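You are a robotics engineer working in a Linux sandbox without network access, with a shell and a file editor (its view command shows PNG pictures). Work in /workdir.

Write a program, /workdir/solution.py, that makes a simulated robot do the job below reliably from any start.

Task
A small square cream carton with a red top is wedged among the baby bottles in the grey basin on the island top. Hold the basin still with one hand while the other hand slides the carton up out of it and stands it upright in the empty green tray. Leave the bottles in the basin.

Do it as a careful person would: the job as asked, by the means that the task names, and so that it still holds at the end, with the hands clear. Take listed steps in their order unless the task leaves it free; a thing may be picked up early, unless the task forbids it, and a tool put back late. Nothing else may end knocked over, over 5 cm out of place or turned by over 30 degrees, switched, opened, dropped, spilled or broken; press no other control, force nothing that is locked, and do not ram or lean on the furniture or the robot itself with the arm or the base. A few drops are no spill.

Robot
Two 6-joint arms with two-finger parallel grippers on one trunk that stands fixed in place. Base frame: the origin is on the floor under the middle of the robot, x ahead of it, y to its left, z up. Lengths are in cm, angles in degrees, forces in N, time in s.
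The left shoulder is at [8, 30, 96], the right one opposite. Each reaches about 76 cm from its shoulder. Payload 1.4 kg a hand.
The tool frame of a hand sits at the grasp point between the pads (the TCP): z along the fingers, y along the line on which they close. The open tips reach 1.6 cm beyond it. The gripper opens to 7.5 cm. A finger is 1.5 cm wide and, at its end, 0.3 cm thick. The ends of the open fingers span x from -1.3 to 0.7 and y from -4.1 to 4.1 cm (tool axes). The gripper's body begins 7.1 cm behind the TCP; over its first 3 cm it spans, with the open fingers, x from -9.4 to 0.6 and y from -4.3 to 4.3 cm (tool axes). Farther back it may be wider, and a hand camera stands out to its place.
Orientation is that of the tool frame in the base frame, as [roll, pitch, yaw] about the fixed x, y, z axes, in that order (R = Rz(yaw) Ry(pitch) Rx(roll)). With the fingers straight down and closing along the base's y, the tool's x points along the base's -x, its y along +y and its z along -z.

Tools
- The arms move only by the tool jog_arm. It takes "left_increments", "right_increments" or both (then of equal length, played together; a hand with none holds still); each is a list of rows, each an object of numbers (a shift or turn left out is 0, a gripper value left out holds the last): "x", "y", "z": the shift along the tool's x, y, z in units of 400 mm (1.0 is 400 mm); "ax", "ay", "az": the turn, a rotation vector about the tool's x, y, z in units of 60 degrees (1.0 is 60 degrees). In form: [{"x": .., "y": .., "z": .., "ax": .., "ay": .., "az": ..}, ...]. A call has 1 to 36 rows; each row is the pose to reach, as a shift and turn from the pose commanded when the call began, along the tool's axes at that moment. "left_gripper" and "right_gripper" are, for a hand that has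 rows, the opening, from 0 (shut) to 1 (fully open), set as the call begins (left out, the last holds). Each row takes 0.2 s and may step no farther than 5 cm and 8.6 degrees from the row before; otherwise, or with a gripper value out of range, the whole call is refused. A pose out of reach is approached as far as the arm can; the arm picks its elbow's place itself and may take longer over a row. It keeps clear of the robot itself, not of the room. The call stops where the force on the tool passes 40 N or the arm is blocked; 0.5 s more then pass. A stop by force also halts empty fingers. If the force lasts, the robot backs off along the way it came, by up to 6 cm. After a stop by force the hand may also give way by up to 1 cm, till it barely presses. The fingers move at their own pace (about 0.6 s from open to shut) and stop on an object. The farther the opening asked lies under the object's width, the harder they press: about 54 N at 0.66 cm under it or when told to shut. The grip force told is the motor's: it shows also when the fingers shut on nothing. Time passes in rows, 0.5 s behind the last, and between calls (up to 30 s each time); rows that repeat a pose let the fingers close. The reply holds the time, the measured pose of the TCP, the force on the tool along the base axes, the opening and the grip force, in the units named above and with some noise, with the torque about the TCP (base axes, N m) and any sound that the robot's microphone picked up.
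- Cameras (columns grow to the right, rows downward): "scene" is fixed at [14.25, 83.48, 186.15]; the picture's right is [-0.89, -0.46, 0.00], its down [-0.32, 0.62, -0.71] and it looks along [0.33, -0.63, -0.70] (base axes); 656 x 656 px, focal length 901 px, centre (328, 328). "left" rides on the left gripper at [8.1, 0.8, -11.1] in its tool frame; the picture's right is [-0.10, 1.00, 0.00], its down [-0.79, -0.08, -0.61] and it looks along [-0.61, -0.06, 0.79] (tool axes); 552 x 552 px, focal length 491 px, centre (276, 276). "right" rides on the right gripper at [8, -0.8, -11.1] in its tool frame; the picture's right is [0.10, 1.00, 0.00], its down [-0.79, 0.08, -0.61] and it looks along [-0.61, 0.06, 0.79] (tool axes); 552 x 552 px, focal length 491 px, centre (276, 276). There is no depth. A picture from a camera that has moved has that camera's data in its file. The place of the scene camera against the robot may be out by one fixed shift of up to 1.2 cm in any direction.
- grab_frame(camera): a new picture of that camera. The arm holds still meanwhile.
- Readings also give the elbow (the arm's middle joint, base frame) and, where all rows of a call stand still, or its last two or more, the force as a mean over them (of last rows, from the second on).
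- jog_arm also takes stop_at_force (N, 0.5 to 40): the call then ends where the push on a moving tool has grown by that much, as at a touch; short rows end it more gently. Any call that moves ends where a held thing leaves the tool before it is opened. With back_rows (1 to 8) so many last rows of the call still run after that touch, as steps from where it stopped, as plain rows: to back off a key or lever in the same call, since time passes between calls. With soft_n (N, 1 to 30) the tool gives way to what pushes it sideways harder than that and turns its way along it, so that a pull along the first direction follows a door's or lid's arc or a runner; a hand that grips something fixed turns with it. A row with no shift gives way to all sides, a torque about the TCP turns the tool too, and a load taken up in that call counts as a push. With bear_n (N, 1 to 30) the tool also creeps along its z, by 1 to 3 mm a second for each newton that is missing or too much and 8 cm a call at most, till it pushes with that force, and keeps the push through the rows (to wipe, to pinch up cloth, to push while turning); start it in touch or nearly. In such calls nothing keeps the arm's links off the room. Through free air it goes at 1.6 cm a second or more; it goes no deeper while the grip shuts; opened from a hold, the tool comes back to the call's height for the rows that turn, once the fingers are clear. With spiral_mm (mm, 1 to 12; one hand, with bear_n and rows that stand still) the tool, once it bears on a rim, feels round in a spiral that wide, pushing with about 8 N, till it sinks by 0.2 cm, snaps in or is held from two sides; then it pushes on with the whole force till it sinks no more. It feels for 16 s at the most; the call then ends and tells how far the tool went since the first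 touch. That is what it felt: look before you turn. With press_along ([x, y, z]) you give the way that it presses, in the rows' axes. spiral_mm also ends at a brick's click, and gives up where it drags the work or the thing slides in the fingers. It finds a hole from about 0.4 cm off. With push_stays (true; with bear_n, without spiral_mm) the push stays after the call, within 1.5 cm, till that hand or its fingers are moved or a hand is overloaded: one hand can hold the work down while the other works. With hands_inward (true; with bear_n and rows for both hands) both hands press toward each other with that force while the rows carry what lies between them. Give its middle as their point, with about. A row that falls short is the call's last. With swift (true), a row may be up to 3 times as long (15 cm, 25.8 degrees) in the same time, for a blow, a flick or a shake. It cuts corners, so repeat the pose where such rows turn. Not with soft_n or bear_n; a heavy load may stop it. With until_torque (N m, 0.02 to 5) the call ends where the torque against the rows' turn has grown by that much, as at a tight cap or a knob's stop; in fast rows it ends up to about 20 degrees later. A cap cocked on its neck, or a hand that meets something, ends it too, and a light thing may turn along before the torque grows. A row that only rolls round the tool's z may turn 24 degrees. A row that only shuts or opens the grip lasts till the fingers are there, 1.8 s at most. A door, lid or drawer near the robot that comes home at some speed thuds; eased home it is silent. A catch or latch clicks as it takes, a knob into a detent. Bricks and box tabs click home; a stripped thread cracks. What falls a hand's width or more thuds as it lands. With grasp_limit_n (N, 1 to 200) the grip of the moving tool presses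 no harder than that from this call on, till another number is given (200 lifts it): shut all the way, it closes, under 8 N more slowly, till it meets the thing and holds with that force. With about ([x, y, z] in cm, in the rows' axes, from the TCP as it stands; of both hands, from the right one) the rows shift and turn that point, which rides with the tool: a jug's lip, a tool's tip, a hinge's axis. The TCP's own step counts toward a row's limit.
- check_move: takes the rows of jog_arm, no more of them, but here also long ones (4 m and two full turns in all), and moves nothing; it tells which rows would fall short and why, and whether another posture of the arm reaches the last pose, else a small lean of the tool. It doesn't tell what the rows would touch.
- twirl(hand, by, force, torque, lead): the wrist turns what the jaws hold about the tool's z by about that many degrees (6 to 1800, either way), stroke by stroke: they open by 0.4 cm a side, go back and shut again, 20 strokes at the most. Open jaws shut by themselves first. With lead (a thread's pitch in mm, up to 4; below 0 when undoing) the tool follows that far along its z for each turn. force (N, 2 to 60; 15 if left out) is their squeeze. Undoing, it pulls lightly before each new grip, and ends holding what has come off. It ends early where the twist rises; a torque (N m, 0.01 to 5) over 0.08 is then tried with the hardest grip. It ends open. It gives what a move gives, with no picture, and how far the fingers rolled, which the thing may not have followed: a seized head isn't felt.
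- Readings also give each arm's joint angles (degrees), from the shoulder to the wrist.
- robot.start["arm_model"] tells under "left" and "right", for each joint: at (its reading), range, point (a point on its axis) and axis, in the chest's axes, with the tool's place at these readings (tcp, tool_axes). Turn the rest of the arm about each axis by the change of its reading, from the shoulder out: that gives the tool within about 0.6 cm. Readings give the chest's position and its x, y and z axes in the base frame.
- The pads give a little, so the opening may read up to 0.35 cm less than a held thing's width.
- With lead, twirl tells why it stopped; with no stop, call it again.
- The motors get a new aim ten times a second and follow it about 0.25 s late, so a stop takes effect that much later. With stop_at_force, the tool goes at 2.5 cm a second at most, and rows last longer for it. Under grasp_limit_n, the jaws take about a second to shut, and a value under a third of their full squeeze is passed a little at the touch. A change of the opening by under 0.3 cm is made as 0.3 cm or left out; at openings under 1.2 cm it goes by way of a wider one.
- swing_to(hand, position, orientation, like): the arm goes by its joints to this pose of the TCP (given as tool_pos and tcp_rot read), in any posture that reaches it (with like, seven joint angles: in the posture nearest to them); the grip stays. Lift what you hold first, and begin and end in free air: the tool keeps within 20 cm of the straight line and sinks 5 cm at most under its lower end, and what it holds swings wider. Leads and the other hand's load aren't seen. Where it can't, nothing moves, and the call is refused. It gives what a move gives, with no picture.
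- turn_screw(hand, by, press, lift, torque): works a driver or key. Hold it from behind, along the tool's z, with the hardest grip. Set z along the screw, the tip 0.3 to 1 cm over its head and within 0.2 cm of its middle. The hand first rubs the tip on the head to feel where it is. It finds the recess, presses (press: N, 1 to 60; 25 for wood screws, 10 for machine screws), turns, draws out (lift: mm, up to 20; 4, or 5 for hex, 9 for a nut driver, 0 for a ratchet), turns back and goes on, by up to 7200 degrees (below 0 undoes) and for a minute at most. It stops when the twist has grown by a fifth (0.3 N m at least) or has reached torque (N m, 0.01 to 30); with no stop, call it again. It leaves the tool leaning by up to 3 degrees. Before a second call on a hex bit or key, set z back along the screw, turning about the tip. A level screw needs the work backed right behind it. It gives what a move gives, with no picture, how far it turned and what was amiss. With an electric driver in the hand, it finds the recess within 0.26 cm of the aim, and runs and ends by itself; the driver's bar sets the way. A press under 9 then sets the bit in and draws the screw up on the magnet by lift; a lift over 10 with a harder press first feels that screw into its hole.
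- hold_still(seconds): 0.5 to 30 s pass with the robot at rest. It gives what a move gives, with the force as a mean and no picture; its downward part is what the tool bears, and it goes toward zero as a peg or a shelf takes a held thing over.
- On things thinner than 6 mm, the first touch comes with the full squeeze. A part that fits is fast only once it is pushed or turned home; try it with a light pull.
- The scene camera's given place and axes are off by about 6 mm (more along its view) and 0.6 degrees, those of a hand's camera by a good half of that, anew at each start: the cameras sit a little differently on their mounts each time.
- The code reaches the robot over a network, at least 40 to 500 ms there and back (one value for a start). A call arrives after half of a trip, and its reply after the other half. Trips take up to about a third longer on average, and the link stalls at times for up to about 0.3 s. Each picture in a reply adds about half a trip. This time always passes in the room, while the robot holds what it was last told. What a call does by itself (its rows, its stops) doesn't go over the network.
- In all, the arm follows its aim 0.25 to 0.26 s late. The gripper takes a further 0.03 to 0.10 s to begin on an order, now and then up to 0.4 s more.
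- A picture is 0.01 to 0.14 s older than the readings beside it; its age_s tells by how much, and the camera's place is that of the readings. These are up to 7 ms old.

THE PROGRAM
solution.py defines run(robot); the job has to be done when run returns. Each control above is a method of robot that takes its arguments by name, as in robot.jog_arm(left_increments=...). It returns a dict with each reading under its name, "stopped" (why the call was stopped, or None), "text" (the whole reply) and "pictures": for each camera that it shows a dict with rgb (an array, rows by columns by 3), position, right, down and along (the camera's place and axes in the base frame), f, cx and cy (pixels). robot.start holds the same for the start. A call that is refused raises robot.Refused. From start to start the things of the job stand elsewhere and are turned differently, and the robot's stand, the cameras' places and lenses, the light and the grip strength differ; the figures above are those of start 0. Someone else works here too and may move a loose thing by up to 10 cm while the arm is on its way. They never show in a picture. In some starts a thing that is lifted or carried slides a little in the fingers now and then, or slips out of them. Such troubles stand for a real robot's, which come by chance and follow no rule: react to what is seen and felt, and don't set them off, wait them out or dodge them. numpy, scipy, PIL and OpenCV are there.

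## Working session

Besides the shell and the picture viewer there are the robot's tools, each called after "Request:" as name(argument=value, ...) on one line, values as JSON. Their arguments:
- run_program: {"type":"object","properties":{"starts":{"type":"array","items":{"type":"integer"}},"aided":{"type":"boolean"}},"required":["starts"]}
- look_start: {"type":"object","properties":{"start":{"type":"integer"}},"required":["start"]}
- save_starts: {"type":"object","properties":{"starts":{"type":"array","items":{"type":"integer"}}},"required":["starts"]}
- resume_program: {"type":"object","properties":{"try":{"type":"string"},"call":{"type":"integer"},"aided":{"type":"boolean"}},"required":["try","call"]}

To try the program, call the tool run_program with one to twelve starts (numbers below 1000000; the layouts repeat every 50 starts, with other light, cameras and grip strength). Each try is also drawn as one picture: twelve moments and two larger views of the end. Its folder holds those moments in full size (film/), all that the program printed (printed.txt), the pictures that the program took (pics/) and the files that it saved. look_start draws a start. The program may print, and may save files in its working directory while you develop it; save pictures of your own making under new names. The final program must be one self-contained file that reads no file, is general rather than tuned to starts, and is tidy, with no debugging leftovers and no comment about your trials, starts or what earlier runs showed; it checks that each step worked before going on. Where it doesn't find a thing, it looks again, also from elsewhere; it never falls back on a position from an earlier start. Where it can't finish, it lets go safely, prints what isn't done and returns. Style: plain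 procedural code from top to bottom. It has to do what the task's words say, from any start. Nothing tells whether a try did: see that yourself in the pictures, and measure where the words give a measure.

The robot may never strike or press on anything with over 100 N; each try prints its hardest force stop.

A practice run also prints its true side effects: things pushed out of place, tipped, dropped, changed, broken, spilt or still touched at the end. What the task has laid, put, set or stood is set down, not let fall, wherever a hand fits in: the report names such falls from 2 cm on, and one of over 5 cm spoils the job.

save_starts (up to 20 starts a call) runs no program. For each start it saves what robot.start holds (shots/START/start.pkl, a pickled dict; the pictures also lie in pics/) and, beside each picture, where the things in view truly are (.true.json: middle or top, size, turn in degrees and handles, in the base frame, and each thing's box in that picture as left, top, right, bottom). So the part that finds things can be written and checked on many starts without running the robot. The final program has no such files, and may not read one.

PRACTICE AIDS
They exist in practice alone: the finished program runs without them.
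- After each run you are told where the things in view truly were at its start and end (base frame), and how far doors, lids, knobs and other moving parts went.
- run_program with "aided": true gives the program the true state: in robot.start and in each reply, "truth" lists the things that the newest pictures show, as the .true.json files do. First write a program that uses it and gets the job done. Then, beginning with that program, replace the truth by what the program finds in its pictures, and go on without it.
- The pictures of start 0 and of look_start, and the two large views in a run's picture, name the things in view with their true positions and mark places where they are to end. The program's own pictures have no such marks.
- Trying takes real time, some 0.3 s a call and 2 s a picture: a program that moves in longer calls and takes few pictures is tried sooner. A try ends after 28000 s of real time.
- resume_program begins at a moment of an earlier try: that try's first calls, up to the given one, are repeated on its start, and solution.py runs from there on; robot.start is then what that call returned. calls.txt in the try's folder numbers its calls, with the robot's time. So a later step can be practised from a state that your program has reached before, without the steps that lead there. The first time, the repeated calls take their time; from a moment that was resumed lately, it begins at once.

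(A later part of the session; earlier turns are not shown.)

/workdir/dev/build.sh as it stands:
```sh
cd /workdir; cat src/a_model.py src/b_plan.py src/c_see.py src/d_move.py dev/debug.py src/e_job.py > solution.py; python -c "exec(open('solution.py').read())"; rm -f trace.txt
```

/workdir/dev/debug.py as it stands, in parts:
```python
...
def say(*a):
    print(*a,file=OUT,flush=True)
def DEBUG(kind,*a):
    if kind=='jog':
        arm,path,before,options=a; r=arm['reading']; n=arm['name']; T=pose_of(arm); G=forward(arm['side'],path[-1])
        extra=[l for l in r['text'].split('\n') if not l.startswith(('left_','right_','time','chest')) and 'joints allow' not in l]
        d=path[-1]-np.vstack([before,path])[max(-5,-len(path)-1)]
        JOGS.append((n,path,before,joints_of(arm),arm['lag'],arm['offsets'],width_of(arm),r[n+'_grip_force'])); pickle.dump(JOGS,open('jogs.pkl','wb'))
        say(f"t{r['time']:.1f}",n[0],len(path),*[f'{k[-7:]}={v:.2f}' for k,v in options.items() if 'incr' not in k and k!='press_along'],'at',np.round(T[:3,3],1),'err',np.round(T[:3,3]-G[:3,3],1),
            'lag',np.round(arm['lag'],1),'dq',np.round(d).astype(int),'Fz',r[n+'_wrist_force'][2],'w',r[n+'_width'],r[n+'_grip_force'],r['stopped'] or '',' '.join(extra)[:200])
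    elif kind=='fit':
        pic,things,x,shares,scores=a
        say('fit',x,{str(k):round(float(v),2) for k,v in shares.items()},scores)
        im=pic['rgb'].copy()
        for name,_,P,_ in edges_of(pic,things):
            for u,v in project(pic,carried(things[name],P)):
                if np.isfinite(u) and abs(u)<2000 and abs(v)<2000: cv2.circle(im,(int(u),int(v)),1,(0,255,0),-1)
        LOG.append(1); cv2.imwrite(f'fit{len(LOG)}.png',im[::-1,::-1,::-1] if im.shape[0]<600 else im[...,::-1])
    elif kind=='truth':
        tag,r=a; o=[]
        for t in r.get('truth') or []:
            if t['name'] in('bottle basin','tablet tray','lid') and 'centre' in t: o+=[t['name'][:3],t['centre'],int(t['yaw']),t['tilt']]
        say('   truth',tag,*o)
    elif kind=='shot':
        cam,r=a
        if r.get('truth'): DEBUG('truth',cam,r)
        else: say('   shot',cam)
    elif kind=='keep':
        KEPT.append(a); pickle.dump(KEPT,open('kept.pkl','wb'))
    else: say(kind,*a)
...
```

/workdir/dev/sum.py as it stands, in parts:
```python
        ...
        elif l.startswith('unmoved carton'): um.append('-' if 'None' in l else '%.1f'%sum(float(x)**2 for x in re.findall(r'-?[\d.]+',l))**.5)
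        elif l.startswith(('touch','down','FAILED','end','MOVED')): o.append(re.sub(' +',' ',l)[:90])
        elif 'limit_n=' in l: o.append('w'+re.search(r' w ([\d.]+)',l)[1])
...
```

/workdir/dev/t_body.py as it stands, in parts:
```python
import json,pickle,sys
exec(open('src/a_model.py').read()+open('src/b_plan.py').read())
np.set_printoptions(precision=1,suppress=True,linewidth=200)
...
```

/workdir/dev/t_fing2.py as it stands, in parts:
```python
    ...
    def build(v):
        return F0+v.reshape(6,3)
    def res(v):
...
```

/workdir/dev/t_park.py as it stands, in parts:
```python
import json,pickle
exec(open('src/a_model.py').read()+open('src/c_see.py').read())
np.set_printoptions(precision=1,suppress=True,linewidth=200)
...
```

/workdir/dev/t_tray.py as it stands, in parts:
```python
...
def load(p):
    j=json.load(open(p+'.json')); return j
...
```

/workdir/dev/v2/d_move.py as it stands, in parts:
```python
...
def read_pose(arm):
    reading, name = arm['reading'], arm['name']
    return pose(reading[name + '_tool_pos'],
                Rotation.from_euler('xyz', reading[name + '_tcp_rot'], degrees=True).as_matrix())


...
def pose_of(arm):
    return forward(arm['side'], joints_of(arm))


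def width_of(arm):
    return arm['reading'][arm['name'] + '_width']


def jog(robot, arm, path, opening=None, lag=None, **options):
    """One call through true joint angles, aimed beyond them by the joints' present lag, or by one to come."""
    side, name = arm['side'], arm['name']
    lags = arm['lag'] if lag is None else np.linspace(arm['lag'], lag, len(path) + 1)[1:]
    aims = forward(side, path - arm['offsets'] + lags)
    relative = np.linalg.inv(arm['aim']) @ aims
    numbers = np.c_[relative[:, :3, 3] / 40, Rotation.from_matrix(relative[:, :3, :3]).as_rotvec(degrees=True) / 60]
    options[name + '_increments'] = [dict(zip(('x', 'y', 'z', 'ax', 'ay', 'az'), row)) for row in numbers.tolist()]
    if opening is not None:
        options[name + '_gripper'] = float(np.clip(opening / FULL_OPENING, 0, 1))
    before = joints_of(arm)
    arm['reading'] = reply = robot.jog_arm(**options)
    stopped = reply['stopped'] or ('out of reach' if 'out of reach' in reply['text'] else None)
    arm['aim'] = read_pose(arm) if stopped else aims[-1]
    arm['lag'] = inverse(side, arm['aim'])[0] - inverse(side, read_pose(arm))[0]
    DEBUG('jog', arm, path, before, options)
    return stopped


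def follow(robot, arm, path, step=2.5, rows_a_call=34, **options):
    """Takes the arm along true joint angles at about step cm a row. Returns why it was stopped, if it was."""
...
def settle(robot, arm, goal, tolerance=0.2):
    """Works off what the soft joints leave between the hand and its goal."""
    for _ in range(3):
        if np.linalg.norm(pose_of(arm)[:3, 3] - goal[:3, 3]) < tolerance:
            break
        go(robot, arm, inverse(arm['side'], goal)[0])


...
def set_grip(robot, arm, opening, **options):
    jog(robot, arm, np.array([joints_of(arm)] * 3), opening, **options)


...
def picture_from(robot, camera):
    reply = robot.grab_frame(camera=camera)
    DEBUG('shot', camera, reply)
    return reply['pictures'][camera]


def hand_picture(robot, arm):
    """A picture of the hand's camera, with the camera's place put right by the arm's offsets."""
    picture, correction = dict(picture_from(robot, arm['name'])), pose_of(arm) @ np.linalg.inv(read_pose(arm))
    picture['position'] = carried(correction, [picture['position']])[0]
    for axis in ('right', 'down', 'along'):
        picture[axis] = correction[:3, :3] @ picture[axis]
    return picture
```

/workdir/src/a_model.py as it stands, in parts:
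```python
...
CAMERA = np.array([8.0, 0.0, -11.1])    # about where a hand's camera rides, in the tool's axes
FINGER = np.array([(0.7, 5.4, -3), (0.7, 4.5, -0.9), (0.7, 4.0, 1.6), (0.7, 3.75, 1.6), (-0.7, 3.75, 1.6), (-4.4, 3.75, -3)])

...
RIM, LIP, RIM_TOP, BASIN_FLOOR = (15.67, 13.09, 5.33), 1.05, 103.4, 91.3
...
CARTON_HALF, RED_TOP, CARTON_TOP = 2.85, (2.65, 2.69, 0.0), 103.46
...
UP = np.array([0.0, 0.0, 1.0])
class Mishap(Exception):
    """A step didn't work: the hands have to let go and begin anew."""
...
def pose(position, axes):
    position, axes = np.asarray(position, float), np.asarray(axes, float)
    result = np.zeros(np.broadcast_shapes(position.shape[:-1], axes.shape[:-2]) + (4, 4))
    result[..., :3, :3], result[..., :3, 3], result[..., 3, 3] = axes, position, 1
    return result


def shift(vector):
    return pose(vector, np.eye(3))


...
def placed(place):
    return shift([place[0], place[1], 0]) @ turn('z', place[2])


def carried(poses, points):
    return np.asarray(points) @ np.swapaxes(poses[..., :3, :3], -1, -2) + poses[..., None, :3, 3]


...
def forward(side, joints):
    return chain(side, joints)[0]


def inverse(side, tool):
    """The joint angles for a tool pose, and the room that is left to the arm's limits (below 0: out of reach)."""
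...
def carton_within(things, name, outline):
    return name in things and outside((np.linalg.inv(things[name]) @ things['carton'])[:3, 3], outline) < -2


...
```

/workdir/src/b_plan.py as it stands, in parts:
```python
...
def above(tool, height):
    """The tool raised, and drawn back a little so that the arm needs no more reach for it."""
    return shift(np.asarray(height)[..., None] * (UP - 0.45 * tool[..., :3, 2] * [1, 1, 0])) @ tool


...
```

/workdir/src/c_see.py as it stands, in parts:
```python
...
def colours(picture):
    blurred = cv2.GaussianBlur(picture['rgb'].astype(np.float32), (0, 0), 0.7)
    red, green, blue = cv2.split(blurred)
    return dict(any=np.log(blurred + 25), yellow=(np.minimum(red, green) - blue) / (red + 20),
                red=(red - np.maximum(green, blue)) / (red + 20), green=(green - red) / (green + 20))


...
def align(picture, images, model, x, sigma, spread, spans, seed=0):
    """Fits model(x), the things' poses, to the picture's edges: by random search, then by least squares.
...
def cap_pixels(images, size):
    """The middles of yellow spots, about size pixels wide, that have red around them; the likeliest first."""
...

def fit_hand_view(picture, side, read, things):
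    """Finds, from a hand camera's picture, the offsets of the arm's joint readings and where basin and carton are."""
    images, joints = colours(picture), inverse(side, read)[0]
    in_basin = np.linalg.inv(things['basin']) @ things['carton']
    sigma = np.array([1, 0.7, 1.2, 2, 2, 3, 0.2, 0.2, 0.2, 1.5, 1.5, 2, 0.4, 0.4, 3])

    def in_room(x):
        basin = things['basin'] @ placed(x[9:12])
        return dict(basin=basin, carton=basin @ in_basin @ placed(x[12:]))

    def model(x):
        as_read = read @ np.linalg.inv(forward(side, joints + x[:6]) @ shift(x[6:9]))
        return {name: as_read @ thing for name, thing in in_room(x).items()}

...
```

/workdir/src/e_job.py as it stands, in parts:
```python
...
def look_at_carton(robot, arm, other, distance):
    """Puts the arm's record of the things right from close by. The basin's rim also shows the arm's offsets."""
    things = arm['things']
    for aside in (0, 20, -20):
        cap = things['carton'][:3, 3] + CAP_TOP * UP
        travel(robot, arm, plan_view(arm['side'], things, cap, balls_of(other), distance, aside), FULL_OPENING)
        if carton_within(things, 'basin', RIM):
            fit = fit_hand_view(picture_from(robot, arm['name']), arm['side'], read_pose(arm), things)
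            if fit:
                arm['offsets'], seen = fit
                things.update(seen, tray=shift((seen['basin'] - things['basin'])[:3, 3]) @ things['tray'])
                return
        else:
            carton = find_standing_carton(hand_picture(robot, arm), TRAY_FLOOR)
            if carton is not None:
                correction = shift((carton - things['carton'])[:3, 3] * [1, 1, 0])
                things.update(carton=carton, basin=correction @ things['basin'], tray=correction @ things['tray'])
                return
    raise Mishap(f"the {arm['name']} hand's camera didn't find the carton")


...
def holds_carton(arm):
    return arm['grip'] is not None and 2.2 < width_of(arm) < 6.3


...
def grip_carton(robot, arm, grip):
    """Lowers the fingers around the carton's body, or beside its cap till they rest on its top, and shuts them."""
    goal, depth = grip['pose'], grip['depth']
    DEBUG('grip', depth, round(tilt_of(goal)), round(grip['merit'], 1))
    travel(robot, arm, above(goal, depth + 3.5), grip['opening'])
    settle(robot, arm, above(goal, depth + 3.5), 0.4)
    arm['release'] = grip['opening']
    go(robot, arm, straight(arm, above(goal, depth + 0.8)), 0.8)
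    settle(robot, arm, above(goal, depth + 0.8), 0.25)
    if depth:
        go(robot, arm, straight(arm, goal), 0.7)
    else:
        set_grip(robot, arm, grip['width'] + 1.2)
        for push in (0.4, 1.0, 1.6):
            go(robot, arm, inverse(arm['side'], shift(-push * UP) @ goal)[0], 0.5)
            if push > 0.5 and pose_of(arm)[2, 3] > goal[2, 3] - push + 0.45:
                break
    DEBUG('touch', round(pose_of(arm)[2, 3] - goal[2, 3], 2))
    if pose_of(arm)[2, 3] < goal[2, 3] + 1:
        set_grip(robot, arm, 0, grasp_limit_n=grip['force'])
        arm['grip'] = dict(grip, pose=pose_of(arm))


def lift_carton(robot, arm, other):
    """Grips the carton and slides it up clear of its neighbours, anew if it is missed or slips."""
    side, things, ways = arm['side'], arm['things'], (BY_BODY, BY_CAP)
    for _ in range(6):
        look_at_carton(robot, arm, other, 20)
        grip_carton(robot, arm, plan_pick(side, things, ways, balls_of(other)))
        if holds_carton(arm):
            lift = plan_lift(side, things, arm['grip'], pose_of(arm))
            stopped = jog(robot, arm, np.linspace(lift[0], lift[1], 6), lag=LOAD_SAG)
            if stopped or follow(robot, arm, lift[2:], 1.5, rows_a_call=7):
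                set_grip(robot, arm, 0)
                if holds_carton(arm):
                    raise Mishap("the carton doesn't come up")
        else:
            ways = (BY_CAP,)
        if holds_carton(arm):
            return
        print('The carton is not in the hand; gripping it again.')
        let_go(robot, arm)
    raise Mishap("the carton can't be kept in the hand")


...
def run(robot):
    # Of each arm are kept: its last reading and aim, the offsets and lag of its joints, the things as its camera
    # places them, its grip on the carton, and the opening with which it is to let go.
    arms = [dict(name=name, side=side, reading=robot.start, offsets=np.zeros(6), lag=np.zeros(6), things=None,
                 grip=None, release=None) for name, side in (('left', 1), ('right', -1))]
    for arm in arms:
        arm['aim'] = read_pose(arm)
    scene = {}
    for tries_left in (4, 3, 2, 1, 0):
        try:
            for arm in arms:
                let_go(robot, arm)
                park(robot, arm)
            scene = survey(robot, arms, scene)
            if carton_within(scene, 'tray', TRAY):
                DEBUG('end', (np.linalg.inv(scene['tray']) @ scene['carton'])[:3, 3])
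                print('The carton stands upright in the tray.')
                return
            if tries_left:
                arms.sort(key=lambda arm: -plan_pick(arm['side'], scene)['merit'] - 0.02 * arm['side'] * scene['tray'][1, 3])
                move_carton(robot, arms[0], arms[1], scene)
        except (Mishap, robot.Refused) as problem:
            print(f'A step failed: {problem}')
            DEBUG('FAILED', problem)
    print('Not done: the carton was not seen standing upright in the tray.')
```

View /workdir/view/f.png

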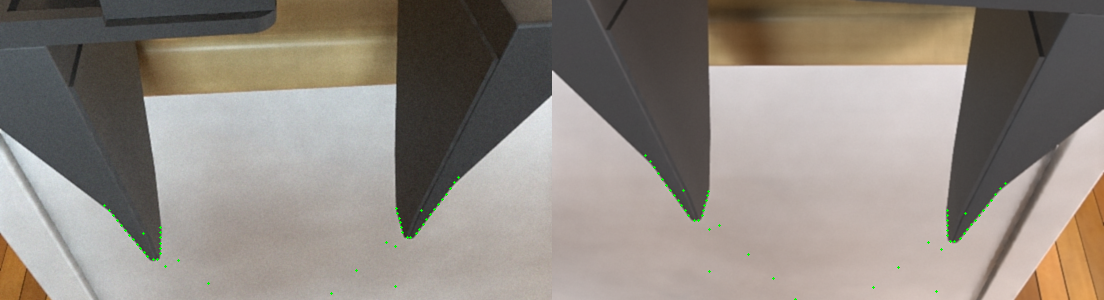

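```bash
cd /workdir; export OMP_NUM_THREADS=1; python - <<'E'
s=open('dev/t_fing2.py').read()
s=s.replace("return F0+v.reshape(6,3)","return F0+v.reshape(6,3)*np.array([[0,1,0],[0,1,1],[1,1,0],[1,1,0],[1,0,1],[1,0,0]])")
open('dev/t_fing2.py','w').write(s)
E
time python dev/t_fing2.py; python -c "
import cv2;im=cv2.imread('view/f.png');cv2.imwrite('view/f.png',im[100:400,:1104])"
```

```text
[-0.14 -0.05 -0.35 -0.04  0.2   0.04] [-0.1  -0.01 -0.44  0.02  0.22 -0.  ] [0.29 0.23 0.34 0.14 0.09 0.09] [0.66 0.68 0.69 0.7 ]
[[0.7, 5.12, -3.0], [0.7, 4.43, -1.33], [0.52, 4.05, 1.6], [0.5, 3.77, 1.6], [-0.82, 3.75, 1.36], [-3.69, 3.75, -3.0]] 0.8413343659076963
[-0.03 -0.04  0.05  0.05  0.02 -0.06] [ 0.01 -0.01 -0.03 -0.05  0.05  0.06] [0.29 0.23 0.36 0.17 0.13 0.13] [0.9  0.98 0.99 1.  ]
[[0.7, 5.12, -3.0], [0.7, 4.43, -1.33], [0.53, 4.04, 1.6], [0.48, 3.77, 1.6], [-0.77, 3.75, 1.4], [-3.79, 3.75, -3.0]] 0.8151680631331484
[-0.02 -0.04  0.04  0.05 -0.01 -0.06] [ 0.02 -0.01 -0.04 -0.05  0.02  0.06] [0.29 0.23 0.36 0.17 0.14 0.13] [0.92 0.98 0.99 1.  ]
[[0.7, 5.12, -3.0], [0.7, 4.43, -1.33], [0.54, 4.04, 1.6], [0.47, 3.77, 1.6], [-0.75, 3.75, 1.42], [-3.79, 3.75, -3.0]] 0.8137531604155729
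[-0.02 -0.04  0.04  0.05 -0.01 -0.06] [ 0.02 -0.01 -0.04 -0.05  0.02  0.06] [0.29 0.23 0.36 0.17 0.14 0.13] [0.92 0.98 0.99 1.  ]
[[0.7, 5.12, -3.0], [0.7, 4.43, -1.33], [0.54, 4.04, 1.6], [0.47, 3.77, 1.6], [-0.75, 3.75, 1.42], [-3.79, 3.75, -3.0]] 0.8154680831448509
real	0m36.449s
user	0m34.575s
sys	0m1.636s
```

View /workdir/view/f.png

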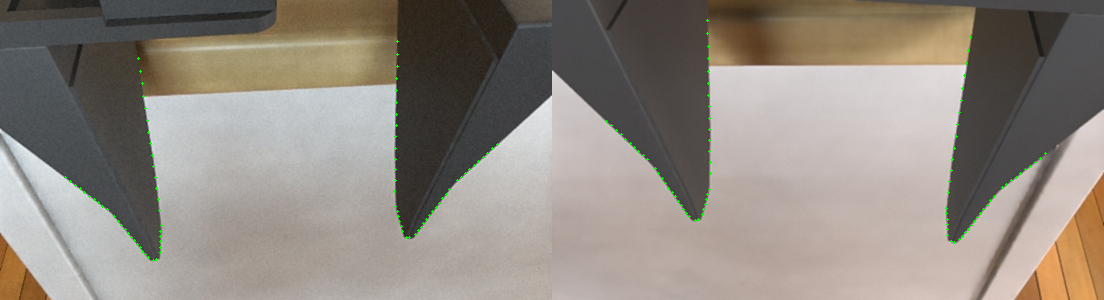

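```bash
cd /workdir; export OMP_NUM_THREADS=1; python - <<'E'
s=open('src/a_model.py').read()
a=s.index('FINGER = '); b=s.index('\n',a)
s=s[:a]+'''FINGER = np.array([(0.7, 5.12, -3), (0.7, 4.43, -1.33), (0.54, 4.04, 1.6), (0.47, 3.77, 1.6), (-0.75, 3.75, 1.42),
                   (-3.79, 3.75, -3)])  # an open finger's outline, as that camera sees it'''+s[b:]
open('src/a_model.py','w').write(s)
s=open('src/c_see.py').read()
s=s.replace('''def fit_hand_view(''','''def find_mount(picture, tool):
    """The move, in the tool's axes, from a hand camera's given place to its true one, by where it sees the fingers."""
    def fingers(x):
        return shift(CAMERA) @ pose(x[:3], Rotation.from_rotvec(x[3:], degrees=True).as_matrix()) @ shift(-CAMERA)

    sigma = np.full(6, 0.3)
    x, _, shares = align(picture, colours(picture), lambda x: dict(fingers=tool @ fingers(x)), np.zeros(6), sigma,
                         np.diag(sigma ** 2), (30, 12, 5, 5))
    DEBUG('mount', x, shares)
    return np.linalg.inv(fingers(x)) if shares.get('fingers', 0) > 0.6 else np.eye(4)


def fit_hand_view(''')
open('src/c_see.py','w').write(s)
E
cat > dev/t_fing3.py <<'E'
import sys,json,glob,pickle,time
import numpy as np, cv2
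src=''.join(open(f'src/{n}.py').read() for n in ('a_model','b_plan','c_see'))
DEBUG=lambda *a:print('   ',a[1],round(a[2].get('fingers',0),2))
exec(src)
np.set_printoptions(precision=2,suppress=True,linewidth=150)
for s,n in [(6,'right'),(7,'left'),(8,'right'),(24,'right'),(25,'right'),(0,'left'),(13,'right')]:
    st=pickle.load(open(f'shots/{s}/start.pkl','rb'))
    def cam(p): return pose(p['position'],np.array([p['right'],p['down'],p['along']]).T)
    T=pose(st[n+'_tool_pos'],Rotation.from_euler('xyz',st[n+'_tcp_rot'],degrees=True).as_matrix())
    C=np.linalg.inv(T)@cam(st['pictures'][n])
    print(s,n)
    for f in sorted(glob.glob(f'runs/015_start{s}/pics/*_{n}.png'))[:4]:
        p={k:np.array(v) for k,v in json.load(open(f[:-3]+'json')).items()}; p['rgb']=cv2.imread(f)[...,::-1]
        find_mount(p,cam(p)@np.linalg.inv(C))
E
python dev/t_fing3.py
```

```text
6 right
    [ 0.34  0.34 -0.23 -0.18  0.17 -0.03] 0.99
    [ 0.33  0.33 -0.19 -0.18  0.13 -0.09] 0.94
    [ 0.33  0.36 -0.23 -0.14  0.18  0.02] 0.98
    [ 0.34  0.34 -0.22 -0.19  0.14 -0.05] 0.99
7 left
    [-0.6  -0.34  0.36  0.38 -0.05 -0.18] 0.99
    [-0.61 -0.32  0.4   0.36 -0.08 -0.05] 0.92
    [-0.61 -0.32  0.4   0.42 -0.12 -0.11] 0.92
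    [-0.62 -0.33  0.4   0.44 -0.01 -0.13] 0.9
8 right
    [ 0.3  -0.25 -0.47  0.02 -0.09  0.05] 1.0
    [ 0.29 -0.25 -0.47  0.02 -0.08  0.08] 0.95
    [ 0.3  -0.26 -0.47  0.04 -0.11  0.04] 0.95
    [ 0.29 -0.24 -0.47  0.06 -0.05  0.09] 0.97
24 right
    [ 0.3   0.52 -0.24 -0.2   0.13  0.03] 0.99
    [ 0.3   0.52 -0.2  -0.23  0.06  0.02] 0.9
    [ 0.31  0.51 -0.18 -0.21 -0.   -0.05] 0.98
    [ 0.32  0.51 -0.19 -0.23  0.02 -0.01] 0.92
25 right
    [-0.07 -0.03  0.7   0.01  0.18  0.06] 1.0
    [-0.05 -0.02  0.73  0.02  0.07  0.05] 0.93
    [-0.07 -0.03  0.75  0.02  0.09  0.04] 0.9
    [-0.06 -0.02  0.74  0.03  0.09  0.04] 0.97
0 left
    [ 0.08 -0.08  0.62  0.06  0.16 -0.04] 1.0
    [ 0.08 -0.08  0.7   0.14  0.05 -0.06] 0.94
    [ 0.07 -0.07  0.65  0.11  0.11 -0.02] 0.99
    [ 0.06 -0.09  0.68  0.1   0.18 -0.06] 0.92
13 right
    [-0.05  0.03 -0.   -0.28  0.09  0.21] 1.0
    [-0.05  0.04  0.04 -0.31  0.1   0.29] 0.94
    [-0.04  0.02  0.03 -0.32  0.01  0.2 ] 0.98
    [-0.06  0.01  0.04 -0.35  0.07  0.25] 0.98
```

```bash
cd /workdir; export OMP_NUM_THREADS=1; python - <<'E'
def sub(f,*pairs):
    s=open(f).read()
    for a,b in pairs:
        assert s.count(a)==1,(f,a,s.count(a))
        s=s.replace(a,b)
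    open(f,'w').write(s)
sub('src/c_see.py',
("def fit_hand_view(picture, side, read, things):","def fit_hand_view(picture, side, read, mount, things):"),
("[1, 0.7, 1.2, 2, 2, 3, 0.2, 0.2, 0.2, 1.5, 1.5, 2, 0.4, 0.4, 3]","[1, 0.7, 1.2, 2, 2, 3, 1.5, 1.5, 2, 0.4, 0.4, 3]"),
("placed(x[9:12])","placed(x[6:9])"),("placed(x[12:])","placed(x[9:])"),
("@ shift(x[6:9]))","@ mount)"))
sub('src/d_move.py',
('''put right by the arm's offsets."""
    picture, correction = dict(picture_from(robot, arm['name'])), pose_of(arm) @ np.linalg.inv(read_pose(arm))
''','''put right by its mount and the arm's offsets."""
    picture = dict(picture_from(robot, arm['name']))
    correction = pose_of(arm) @ arm['mount'] @ np.linalg.inv(read_pose(arm))
'''))
sub('src/e_job.py',
("read_pose(arm), things)","read_pose(arm), arm['mount'], things)"),
("        arm['aim'] = read_pose(arm)\n","        arm.update(aim=read_pose(arm), mount=find_mount(robot.start['pictures'][arm['name']], read_pose(arm)))\n"),
("2.2 < width_of(arm) < 6.3","abs(width_of(arm) - arm['grip']['width']) < 0.8"),
('''    settle(robot, arm, above(goal, depth + 0.8), 0.25)
''','''    settle(robot, arm, above(goal, depth + 0.8), 0.25)
    DEBUG('hover', robot, arm, goal)
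'''),
('''            if stopped or follow(robot, arm, lift[2:], 1.5, rows_a_call=7):
                set_grip(robot, arm, 0)
                if holds_carton(arm):
                    raise Mishap("the carton doesn't come up")
''','''            if (stopped or follow(robot, arm, lift[2:], 1.5, rows_a_call=7)) and holds_carton(arm):
                raise Mishap("the carton doesn't come up")
'''))
sub('src/d_move.py',
("""    arm['aim'] = read_pose(arm) if stopped else aims[-1]
""","""    if stopped and 'left the tool' in stopped:
        arm['grip'] = None
    arm['aim'] = read_pose(arm) if stopped else aims[-1]
"""))
sub('dev/debug.py',
("    elif kind=='keep':","""    elif kind=='hover':
        robot,arm,goal=a; th=arm['things']
        if carton_within(th,'basin',RIM):
            fit=fit_hand_view(picture_from(robot,arm['name']),arm['side'],read_pose(arm),arm['mount'],th)
            if fit:
                T2=forward(arm['side'],inverse(arm['side'],read_pose(arm))[0]+fit[0]); T1=pose_of(arm)
                A=np.linalg.inv(T1)@th['carton']@shift(CARTON_TOP*UP); B=np.linalg.inv(T2)@fit[1]['carton']@shift(CARTON_TOP*UP)
                say('hover',T1[:3,:3]@(B-A)[:3,3],'lat',round(A[1,3],2),round(B[1,3],2),'rot',Rotation.from_matrix(T1[:3,:3]@B[:3,:3]@A[:3,:3].T@T1[:3,:3].T).as_rotvec(degrees=True))
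            else: say('hover none')
    elif kind=='keep':"""))
sub('dev/sum.py',("'end','MOVED'","'end','MOVED','hover'"))
E
sh dev/build.sh
```

```text
(no output)
```

Request:
run_program(starts=[6,7,24,9,19,34,29], aided=true)

```text
start 6: the program ran to its end; ended at 109 s after 47 calls; force stops 0; side effects: none; picture: runs/016_start6/film.png
truly, at the start (base frame, cm): bottle basin middle [62.7, 18.6, 97.1], turned -135.0 degrees; light cream carton middle [60.2, 9.8, 97.9], turned 135.0 degrees; tablet tray top [74.0, -19.7, 90.9], turned 171.0 degrees; baby bottle middle [59.5, 23.5, 98.8], turned -165.0 degrees; baby bottle middle [65.1, 28.4, 99.4], turned 135.0 degrees; baby bottle middle [53.9, 15.4, 100.0], turned -105.0 degrees; collapsible tub middle [62.7, 18.6, 93.0], turned -135.0 degrees; bottle teat ring middle [61.0, 16.4, 94.0], turned 135.0 degrees; bottle cover middle [65.3, 20.6, 93.6], turned 135.0 degrees; bottle teat ring middle [65.1, 28.4, 108.8], turned 135.0 degrees; tablet tray middle [74.0, -19.7, 93.0], turned 171.0 degrees; baby bottle middle [71.3, 19.3, 96.8], turned -45.0 degrees; lid middle [60.2, 9.8, 104.4], turned 135.0 degrees
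truly, at the end (base frame, cm): bottle basin middle [62.8, 18.5, 97.1], turned -135.0 degrees; light cream carton middle [71.5, -19.5, 97.5], turned 98.0 degrees; tablet tray top [74.0, -19.7, 90.9], turned 171.0 degrees
The carton stands upright in the tray.

start 7: the program ran to its end; ended at 106 s after 48 calls; force stops 0; side effects: none; picture: runs/016_start7/film.png
truly, at the start (base frame, cm): bottle basin middle [57.5, 10.1, 97.1], turned 180.0 degrees; light cream carton middle [49.5, 5.6, 97.9], turned 90.0 degrees; tablet tray top [40.1, -20.9, 90.9], turned 175.0 degrees; baby bottle middle [49.0, 14.1, 100.0], turned -150.0 degrees; lid middle [49.5, 5.6, 104.4], turned 90.0 degrees; baby bottle middle [58.7, 15.9, 98.8], turned 150.0 degrees; tablet tray middle [40.1, -20.9, 93.0], turned 175.0 degrees; bottle teat ring middle [54.7, 9.8, 94.0], turned 90.0 degrees; collapsible tub middle [57.5, 10.1, 93.0], turned 180.0 degrees; bottle cover middle [60.7, 9.7, 93.6], turned 90.0 degrees; bottle teat ring middle [66.1, 15.3, 108.8], turned 90.0 degrees; baby bottle middle [66.1, 15.3, 99.4], turned 90.0 degrees; baby bottle middle [64.1, 4.5, 96.8], turned -90.0 degrees
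truly, at the end (base frame, cm): bottle basin middle [57.5, 10.5, 97.1], turned -180.0 degrees; light cream carton middle [41.1, -22.9, 97.5], turned 34.0 degrees; lid middle [41.1, -22.9, 104.0], turned 34.0 degrees; tablet tray middle [40.1, -21.0, 93.0], turned 176.0 degrees; baby bottle middle [49.0, 14.4, 100.0], turned -150.0 degrees
The carton stands upright in the tray.

start 24: the program ran to its end; ended at 108 s after 43 calls; force stops 0; side effects: none; picture: runs/016_start24/film.png
truly, at the start (base frame, cm): bottle basin middle [52.6, 7.5, 97.1], turned -135.0 degrees; light cream carton middle [50.1, -1.3, 97.9], turned 135.0 degrees; tablet tray top [67.5, -15.8, 90.9], turned 69.0 degrees; baby bottle middle [55.0, 17.3, 99.4], turned 135.0 degrees; tablet tray middle [67.5, -15.8, 93.0], turned 69.0 degrees; baby bottle middle [49.4, 12.4, 98.8], turned -165.0 degrees; lid middle [50.1, -1.3, 104.4], turned 135.0 degrees; bottle teat ring middle [55.0, 17.3, 108.8], turned 135.0 degrees; bottle cover middle [55.2, 9.5, 93.6], turned 135.0 degrees; baby bottle middle [43.8, 4.3, 100.0], turned -105.0 degrees; collapsible tub middle [52.6, 7.5, 93.0], turned -135.0 degrees; bottle teat ring middle [56.1, 2.3, 94.0], turned 135.0 degrees; bottle teat ring middle [50.8, 5.3, 94.0], turned 135.0 degrees; baby bottle middle [61.2, 8.2, 96.8], turned -45.0 degrees
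truly, at the end (base frame, cm): bottle basin middle [52.8, 7.3, 97.1], turned -134.0 degrees; light cream carton middle [68.5, -16.6, 97.5], turned 102.0 degrees; tablet tray top [67.5, -15.8, 90.9], turned 69.0 degrees; bottle teat ring middle [55.1, 17.1, 108.8], turned 136.0 degrees; baby bottle middle [49.5, 12.2, 98.8], turned -164.0 degrees
The carton stands upright in the tray.

start 9: the program ran to its end; ended at 96 s after 40 calls; force stops 0; side effects: none; picture: runs/016_start9/film.png
truly, at the start (base frame, cm): bottle basin middle [56.1, 16.5, 97.1], turned -135.0 degrees; light cream carton middle [53.7, 7.7, 97.9], turned 135.0 degrees; tablet tray top [64.1, -18.1, 90.9], turned 7.0 degrees; baby bottle middle [47.3, 13.4, 100.0], turned -105.0 degrees; baby bottle middle [52.9, 21.5, 98.8], turned -165.0 degrees; tablet tray middle [64.1, -18.1, 93.0], turned 7.0 degrees; bottle teat ring middle [54.4, 14.4, 94.0], turned 135.0 degrees; collapsible tub middle [56.1, 16.5, 93.0], turned -135.0 degrees; baby bottle middle [58.5, 26.3, 99.4], turned 135.0 degrees; bottle cover middle [58.7, 18.5, 93.6], turned 135.0 degrees; bottle teat ring middle [58.5, 26.3, 108.8], turned 135.0 degrees; bottle teat ring middle [59.7, 11.3, 94.0], turned 135.0 degrees; lid middle [53.7, 7.7, 104.4], turned 135.0 degrees; baby bottle middle [64.8, 17.3, 96.8], turned -45.0 degrees
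truly, at the end (base frame, cm): bottle basin middle [56.5, 16.3, 97.1], turned -134.0 degrees; light cream carton middle [65.4, -18.0, 97.5], turned 102.0 degrees; tablet tray top [64.1, -18.1, 90.9], turned 8.0 degrees; baby bottle middle [53.1, 21.2, 98.8], turned -164.0 degrees; bottle teat ring middle [58.8, 26.1, 108.8], turned 136.0 degrees; baby bottle middle [47.5, 13.1, 100.0], turned -105.0 degrees; baby bottle middle [58.8, 26.1, 99.4], turned 136.0 degrees
The carton stands upright in the tray.

start 19: the program ran to its end; ended at 104 s after 49 calls; force stops 0; side effects: none; picture: runs/016_start19/film.png
truly, at the start (base frame, cm): bottle basin middle [57.5, -5.4, 97.1], turned 0.0 degrees; light cream carton middle [65.5, -0.9, 97.9], turned -90.0 degrees; tablet tray top [63.7, 21.7, 90.9], turned -147.0 degrees; wax paper box middle [48.0, 25.0, 75.5], turned -90.0 degrees; tablet tray middle [63.7, 21.7, 93.0], turned -147.0 degrees; baby bottle middle [50.9, 0.2, 96.8], turned 90.0 degrees; snack bags box middle [45.0, 50.0, 73.4], turned -90.0 degrees; small basket middle [48.5, 25.5, 69.7], turned -90.0 degrees; child lock middle [34.0, 19.5, 63.5], turned to 0.0 degrees (shut 0.0, open 90.0); bottle teat ring middle [48.9, -10.6, 108.8], turned -90.0 degrees; baby bottle middle [48.9, -10.6, 99.4], turned -90.0 degrees; bottle cover middle [54.3, -5.0, 93.6], turned -90.0 degrees; storage bags box middle [40.0, 3.5, 69.2], turned -94.0 degrees
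truly, at the end (base frame, cm): bottle basin middle [57.4, -5.4, 97.1], turned 0.0 degrees; light cream carton middle [62.2, 20.4, 97.5], turned -37.0 degrees; bottle teat ring middle [48.8, -10.6, 108.8], turned -90.0 degrees; baby bottle middle [48.8, -10.6, 99.4], turned -90.0 degrees
truly, parts that move: child lock turns from 0 (shut) to 90 (open) degrees: 0 at the start, 0 to 0 on the way, 0 at the end
The carton stands upright in the tray.

start 34: the program ran to its end; ended at 116 s after 48 calls; force stops 0; side effects: none; picture: runs/016_start34/film.png
truly, at the start (base frame, cm): bottle basin middle [57.5, 10.0, 97.1], turned 180.0 degrees; light cream carton middle [49.5, 5.5, 97.9], turned 90.0 degrees; tablet tray top [45.3, -24.1, 90.9], turned -157.0 degrees; baby bottle middle [49.0, 14.0, 100.0], turned -150.0 degrees; lid middle [49.5, 5.5, 104.4], turned 90.0 degrees; baby bottle middle [58.7, 15.8, 98.8], turned 150.0 degrees; tablet tray middle [45.3, -24.1, 93.0], turned -157.0 degrees; bottle teat ring middle [54.7, 9.7, 94.0], turned 90.0 degrees; collapsible tub middle [57.5, 10.0, 93.0], turned 180.0 degrees; bottle cover middle [60.7, 9.6, 93.6], turned 90.0 degrees; bottle teat ring middle [56.3, 3.8, 94.0], turned 90.0 degrees; bottle teat ring middle [66.1, 15.2, 108.8], turned 90.0 degrees; baby bottle middle [66.1, 15.2, 99.4], turned 90.0 degrees; baby bottle middle [64.1, 4.4, 96.8], turned -90.0 degrees
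truly, at the end (base frame, cm): bottle basin middle [57.5, 10.1, 97.1], turned -180.0 degrees; light cream carton middle [45.4, -24.3, 97.5], turned 8.0 degrees; lid middle [45.4, -24.3, 104.0], turned 8.0 degrees; tablet tray middle [45.3, -24.1, 93.0], turned -157.0 degrees; baby bottle middle [49.0, 14.1, 100.0], turned -150.0 degrees
The carton stands upright in the tray.

start 29: the program ran to its end; ended at 102 s after 42 calls; force stops 0; side effects: none; picture: runs/016_start29/film.png
truly, at the start (base frame, cm): bottle basin middle [54.7, 22.2, 97.1], turned -135.0 degrees; light cream carton middle [52.3, 13.4, 97.9], turned 135.0 degrees; tablet tray top [59.3, -12.1, 90.9], turned 47.0 degrees; tablet tray middle [59.3, -12.1, 93.0], turned 47.0 degrees; baby bottle middle [51.5, 27.2, 98.8], turned -165.0 degrees; baby bottle middle [45.9, 19.0, 100.0], turned -105.0 degrees; bottle teat ring middle [53.0, 20.0, 94.0], turned 135.0 degrees; collapsible tub middle [54.7, 22.2, 93.0], turned -135.0 degrees; baby bottle middle [57.1, 32.0, 99.4], turned 135.0 degrees; bottle cover middle [57.3, 24.2, 93.6], turned 135.0 degrees; bottle teat ring middle [57.1, 32.0, 108.8], turned 135.0 degrees; bottle teat ring middle [58.3, 17.0, 94.0], turned 135.0 degrees; lid middle [52.3, 13.4, 104.4], turned 135.0 degrees; baby bottle middle [63.4, 22.9, 96.8], turned -45.0 degrees
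truly, at the end (base frame, cm): bottle basin middle [54.8, 22.1, 97.1], turned -135.0 degrees; light cream carton middle [60.8, -12.0, 97.5], turned 108.0 degrees; tablet tray top [59.3, -12.1, 90.9], turned 47.0 degrees; baby bottle middle [51.5, 27.1, 98.8], turned -165.0 degrees; baby bottle middle [45.9, 19.0, 100.0], turned -105.0 degrees; bottle teat ring middle [57.2, 31.9, 108.8], turned 135.0 degrees; baby bottle middle [57.2, 31.9, 99.4], turned 135.0 degrees; bottle teat ring middle [53.0, 20.0, 94.0], turned 135.0 degrees
The carton stands upright in the tray.
```

```bash
cd /workdir; python dev/sum.py 016
```

```text
016/6 w1.08 hover none touch 0.25 w5.3 down -0.06 end [2.06 0.65 0.11] | shares 0.37 0.07 beyond 0.05 basin 0.0 0.0
016/7 w1.72 hover [ 0.01 0.13 -0.2 ] lat 0.03 0.16 rot [-0.05 0.12 -0.69] touch 0.81 w5.28 down 0.36 end [ 1.12 -2.07 -0.02] | shares 0.76 0.76 beyond 0.15 basin 0.0 0.1
016/9 w1.05 hover [ 0.58 0.2 -0.43] lat 0.09 -0.17 rot [ 0.26 -0.48 -0.42] touch 0.38 w5.3 down -0.16 end [ 1.59 0.67 -0.29] | shares 0.77 0.6 beyond 0.05 basin 0.0 0.0
016/19 w1.08 hover none touch -0.01 w2.6 down -0.12 end [-2.09 0.16 0.2 ] | shares 0 0 beyond 0.2 basin 0.0 0.0
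016/24 w0.95 hover none touch 0.12 w5.29 down 0.63 end [-0.45 -0.67 -0.31] | shares 0.41 0.16 beyond 0.02 basin 0.0 0.0
016/29 w1.08 hover [ 0.5 0.1 -0.29] lat 0.03 -0.25 rot [ 0.47 -0.19 -0.1 ] touch 0.17 w5.29 down 0.27 end [ 2.09 0.52 -0.24] | shares 0.7 0.72 beyond 0.04 basin 0.0 0.0
016/34 w1.01 hover [ 0.46 0.45 -0.08] lat -0.1 -0.56 rot [0.32 0.04 0.67] touch -0.9 w5.33 down 0.45 end [ 0.77 -0.33 0.19] | shares 0.69 0.78 beyond 0.12 basin 0.0 0.0
```

```bash
cd /workdir; export OMP_NUM_THREADS=1; cat > dev/t_hov.py <<'E'
import sys,json,glob,pickle,time
import numpy as np, cv2
src=''.join(open(f'src/{n}.py').read() for n in ('a_model','b_plan','c_see'))
DEBUG=lambda *a:None
exec(src)
np.set_printoptions(precision=2,suppress=True,linewidth=150)
def load(f):
    p={k:np.array(v) for k,v in json.load(open(f[:-3]+'json')).items()}; p['rgb']=cv2.imread(f)[...,::-1]; return p
def cam(p): return pose(p['position'],np.array([p['right'],p['down'],p['along']]).T)
out=[]
for d in sorted(glob.glob(f'runs/{sys.argv[1]}_start*')):
    s=int(d.split('start')[1])
    f=sorted(glob.glob(d+'/pics/*_left.png')+glob.glob(d+'/pics/*_right.png'))[-1]; n=f.split('_')[-1][:-4]
    st=pickle.load(open(f'shots/{s}/start.pkl','rb'))
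    T=pose(st[n+'_tool_pos'],Rotation.from_euler('xyz',st[n+'_tcp_rot'],degrees=True).as_matrix())
    C=np.linalg.inv(T)@cam(st['pictures'][n]); M=find_mount(st['pictures'][n],T)
    p=load(f); px=cap_pixels(colours(p),2.7*491/15.5)
    im=p['rgb'][...,::-1].copy()
    for q in px[:1]:
        r=np.r_[(q-276)/p['f'],1]; r*=16/np.linalg.norm(r)
        print(s,n,carried(M@C,[r])[0]); cv2.circle(im,tuple(q.astype(int)),3,(255,0,0),-1)
    out.append(cv2.resize(im[::-1,::-1],(368,368)))
out+=[0*out[0]]*(8-len(out))
cv2.imwrite('view/f.png',np.vstack([np.hstack(out[:4]),np.hstack(out[4:8])]))
E
python dev/t_hov.py 016
```

```text
24 right [-3.98  2.22 -0.46]
29 right [0.16 0.14 2.7 ]
34 right [-0.89 -0.97  3.13]
6 right [-3.78  1.85 -0.21]
7 left [-4.16 -1.95 -2.23]
9 right [-0.09  0.34  3.31]
```

View /workdir/view/f.png

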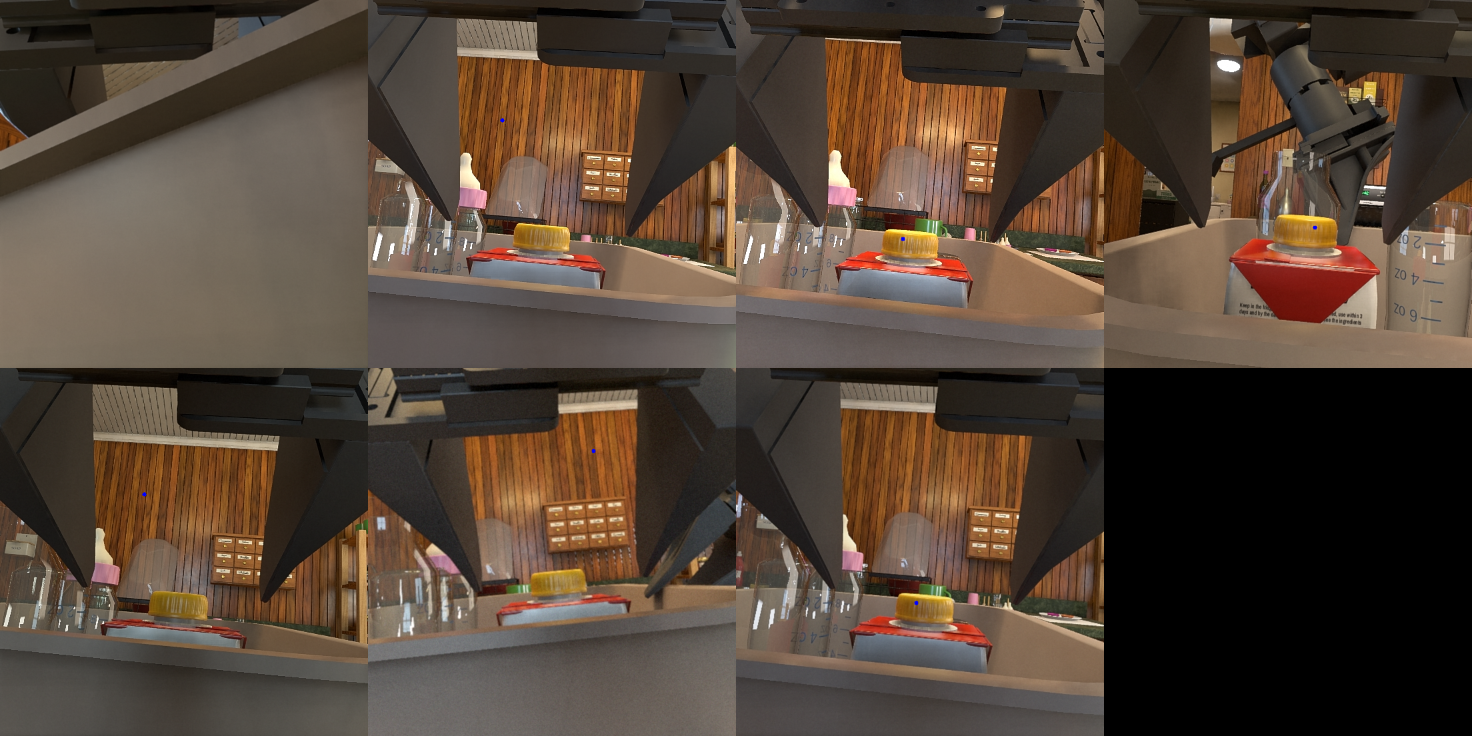

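```bash
cd /workdir; ls runs/015_start0/film; python -c "
import cv2,glob,numpy as np
f=sorted(glob.glob('runs/015_start0/film/*.png')); ims=[cv2.imread(x) for x in f[5:9]]; print(ims[0].shape)
cv2.imwrite('view/f.png',np.hstack([cv2.resize(i,(480,480)) for i in ims]))"; cat dev/t_plan2.py
```

```text
00_0s.png
01_9s.png
02_26s.png
03_33s.png
04_40s.png
05_55s.png
06_60s.png
07_72s.png
08_87s.png
09_94s.png
10_111s.png
11_112s.png
(400, 640, 3)
import sys,time
__name__='x'; exec(open('dev/t_body.py').read())
def hd(T): return np.degrees(np.arctan2(T[1,2],T[0,2]))
for k in map(int,sys.argv[1:]):
    things,b=truth(k); t0=time.time()
    P={s:plan_pick(s,things) for s in (1,-1)}; s=max(P,key=lambda s:P[s]['merit']+0.02*s*things['tray'][1,3])
    pin=plan_hold(-s,things); hb=arm_balls(-s,inverse(-s,pin)[0][None],1)
    g=plan_pick(s,things,other=hb); q,sp=inverse(s,g['pose']); C,R=arm_balls(s,q,g['opening'])
    lift=plan_lift(s,things,g,g['pose']); ac,lo=plan_placing(s,things,g,lift[-1]); load=carton_in_hand(g,things['carton'])
    L=forward(s,lift); end=(np.linalg.inv(things['tray'])@forward(s,lo[-1])@np.linalg.inv(g['pose'])@things['carton'])[:2,3]
    print(k,int(b['yaw']),'s',s,f"m{P[1]['merit']:.1f}/{P[-1]['merit']:.1f} d{g['depth']} t{tilt_of(g['pose']):.0f} h{hd(g['pose']):.0f} sp{sp:.1f}",
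      f"fing{clearance((C[R==0],0),things):.1f} rest{clearance((C[R>0],R[R>0]),things):.1f} gap{gap(hb,arm_balls(s,lift[::3],7.5))[0]:.1f}/{gap(hb,arm_balls(s,np.r_[ac[::3],lo[::3]],7.5))[0]:.1f}",
      f"lift{clearance((carried(L,load),0),things,(to_basin,)).min():.1f} dt{tilt_of(L[-1])-tilt_of(L[0]):.0f} low{clearance((carried(forward(s,lo),load),0),things,(to_basin,to_tray)).min():.1f}/{clearance(arm_balls(s,lo,7.5),things).min():.1f} sp{inverse(s,forward(s,lo[-1]))[1]:.1f}",end,f'{time.time()-t0:.0f}s')
```

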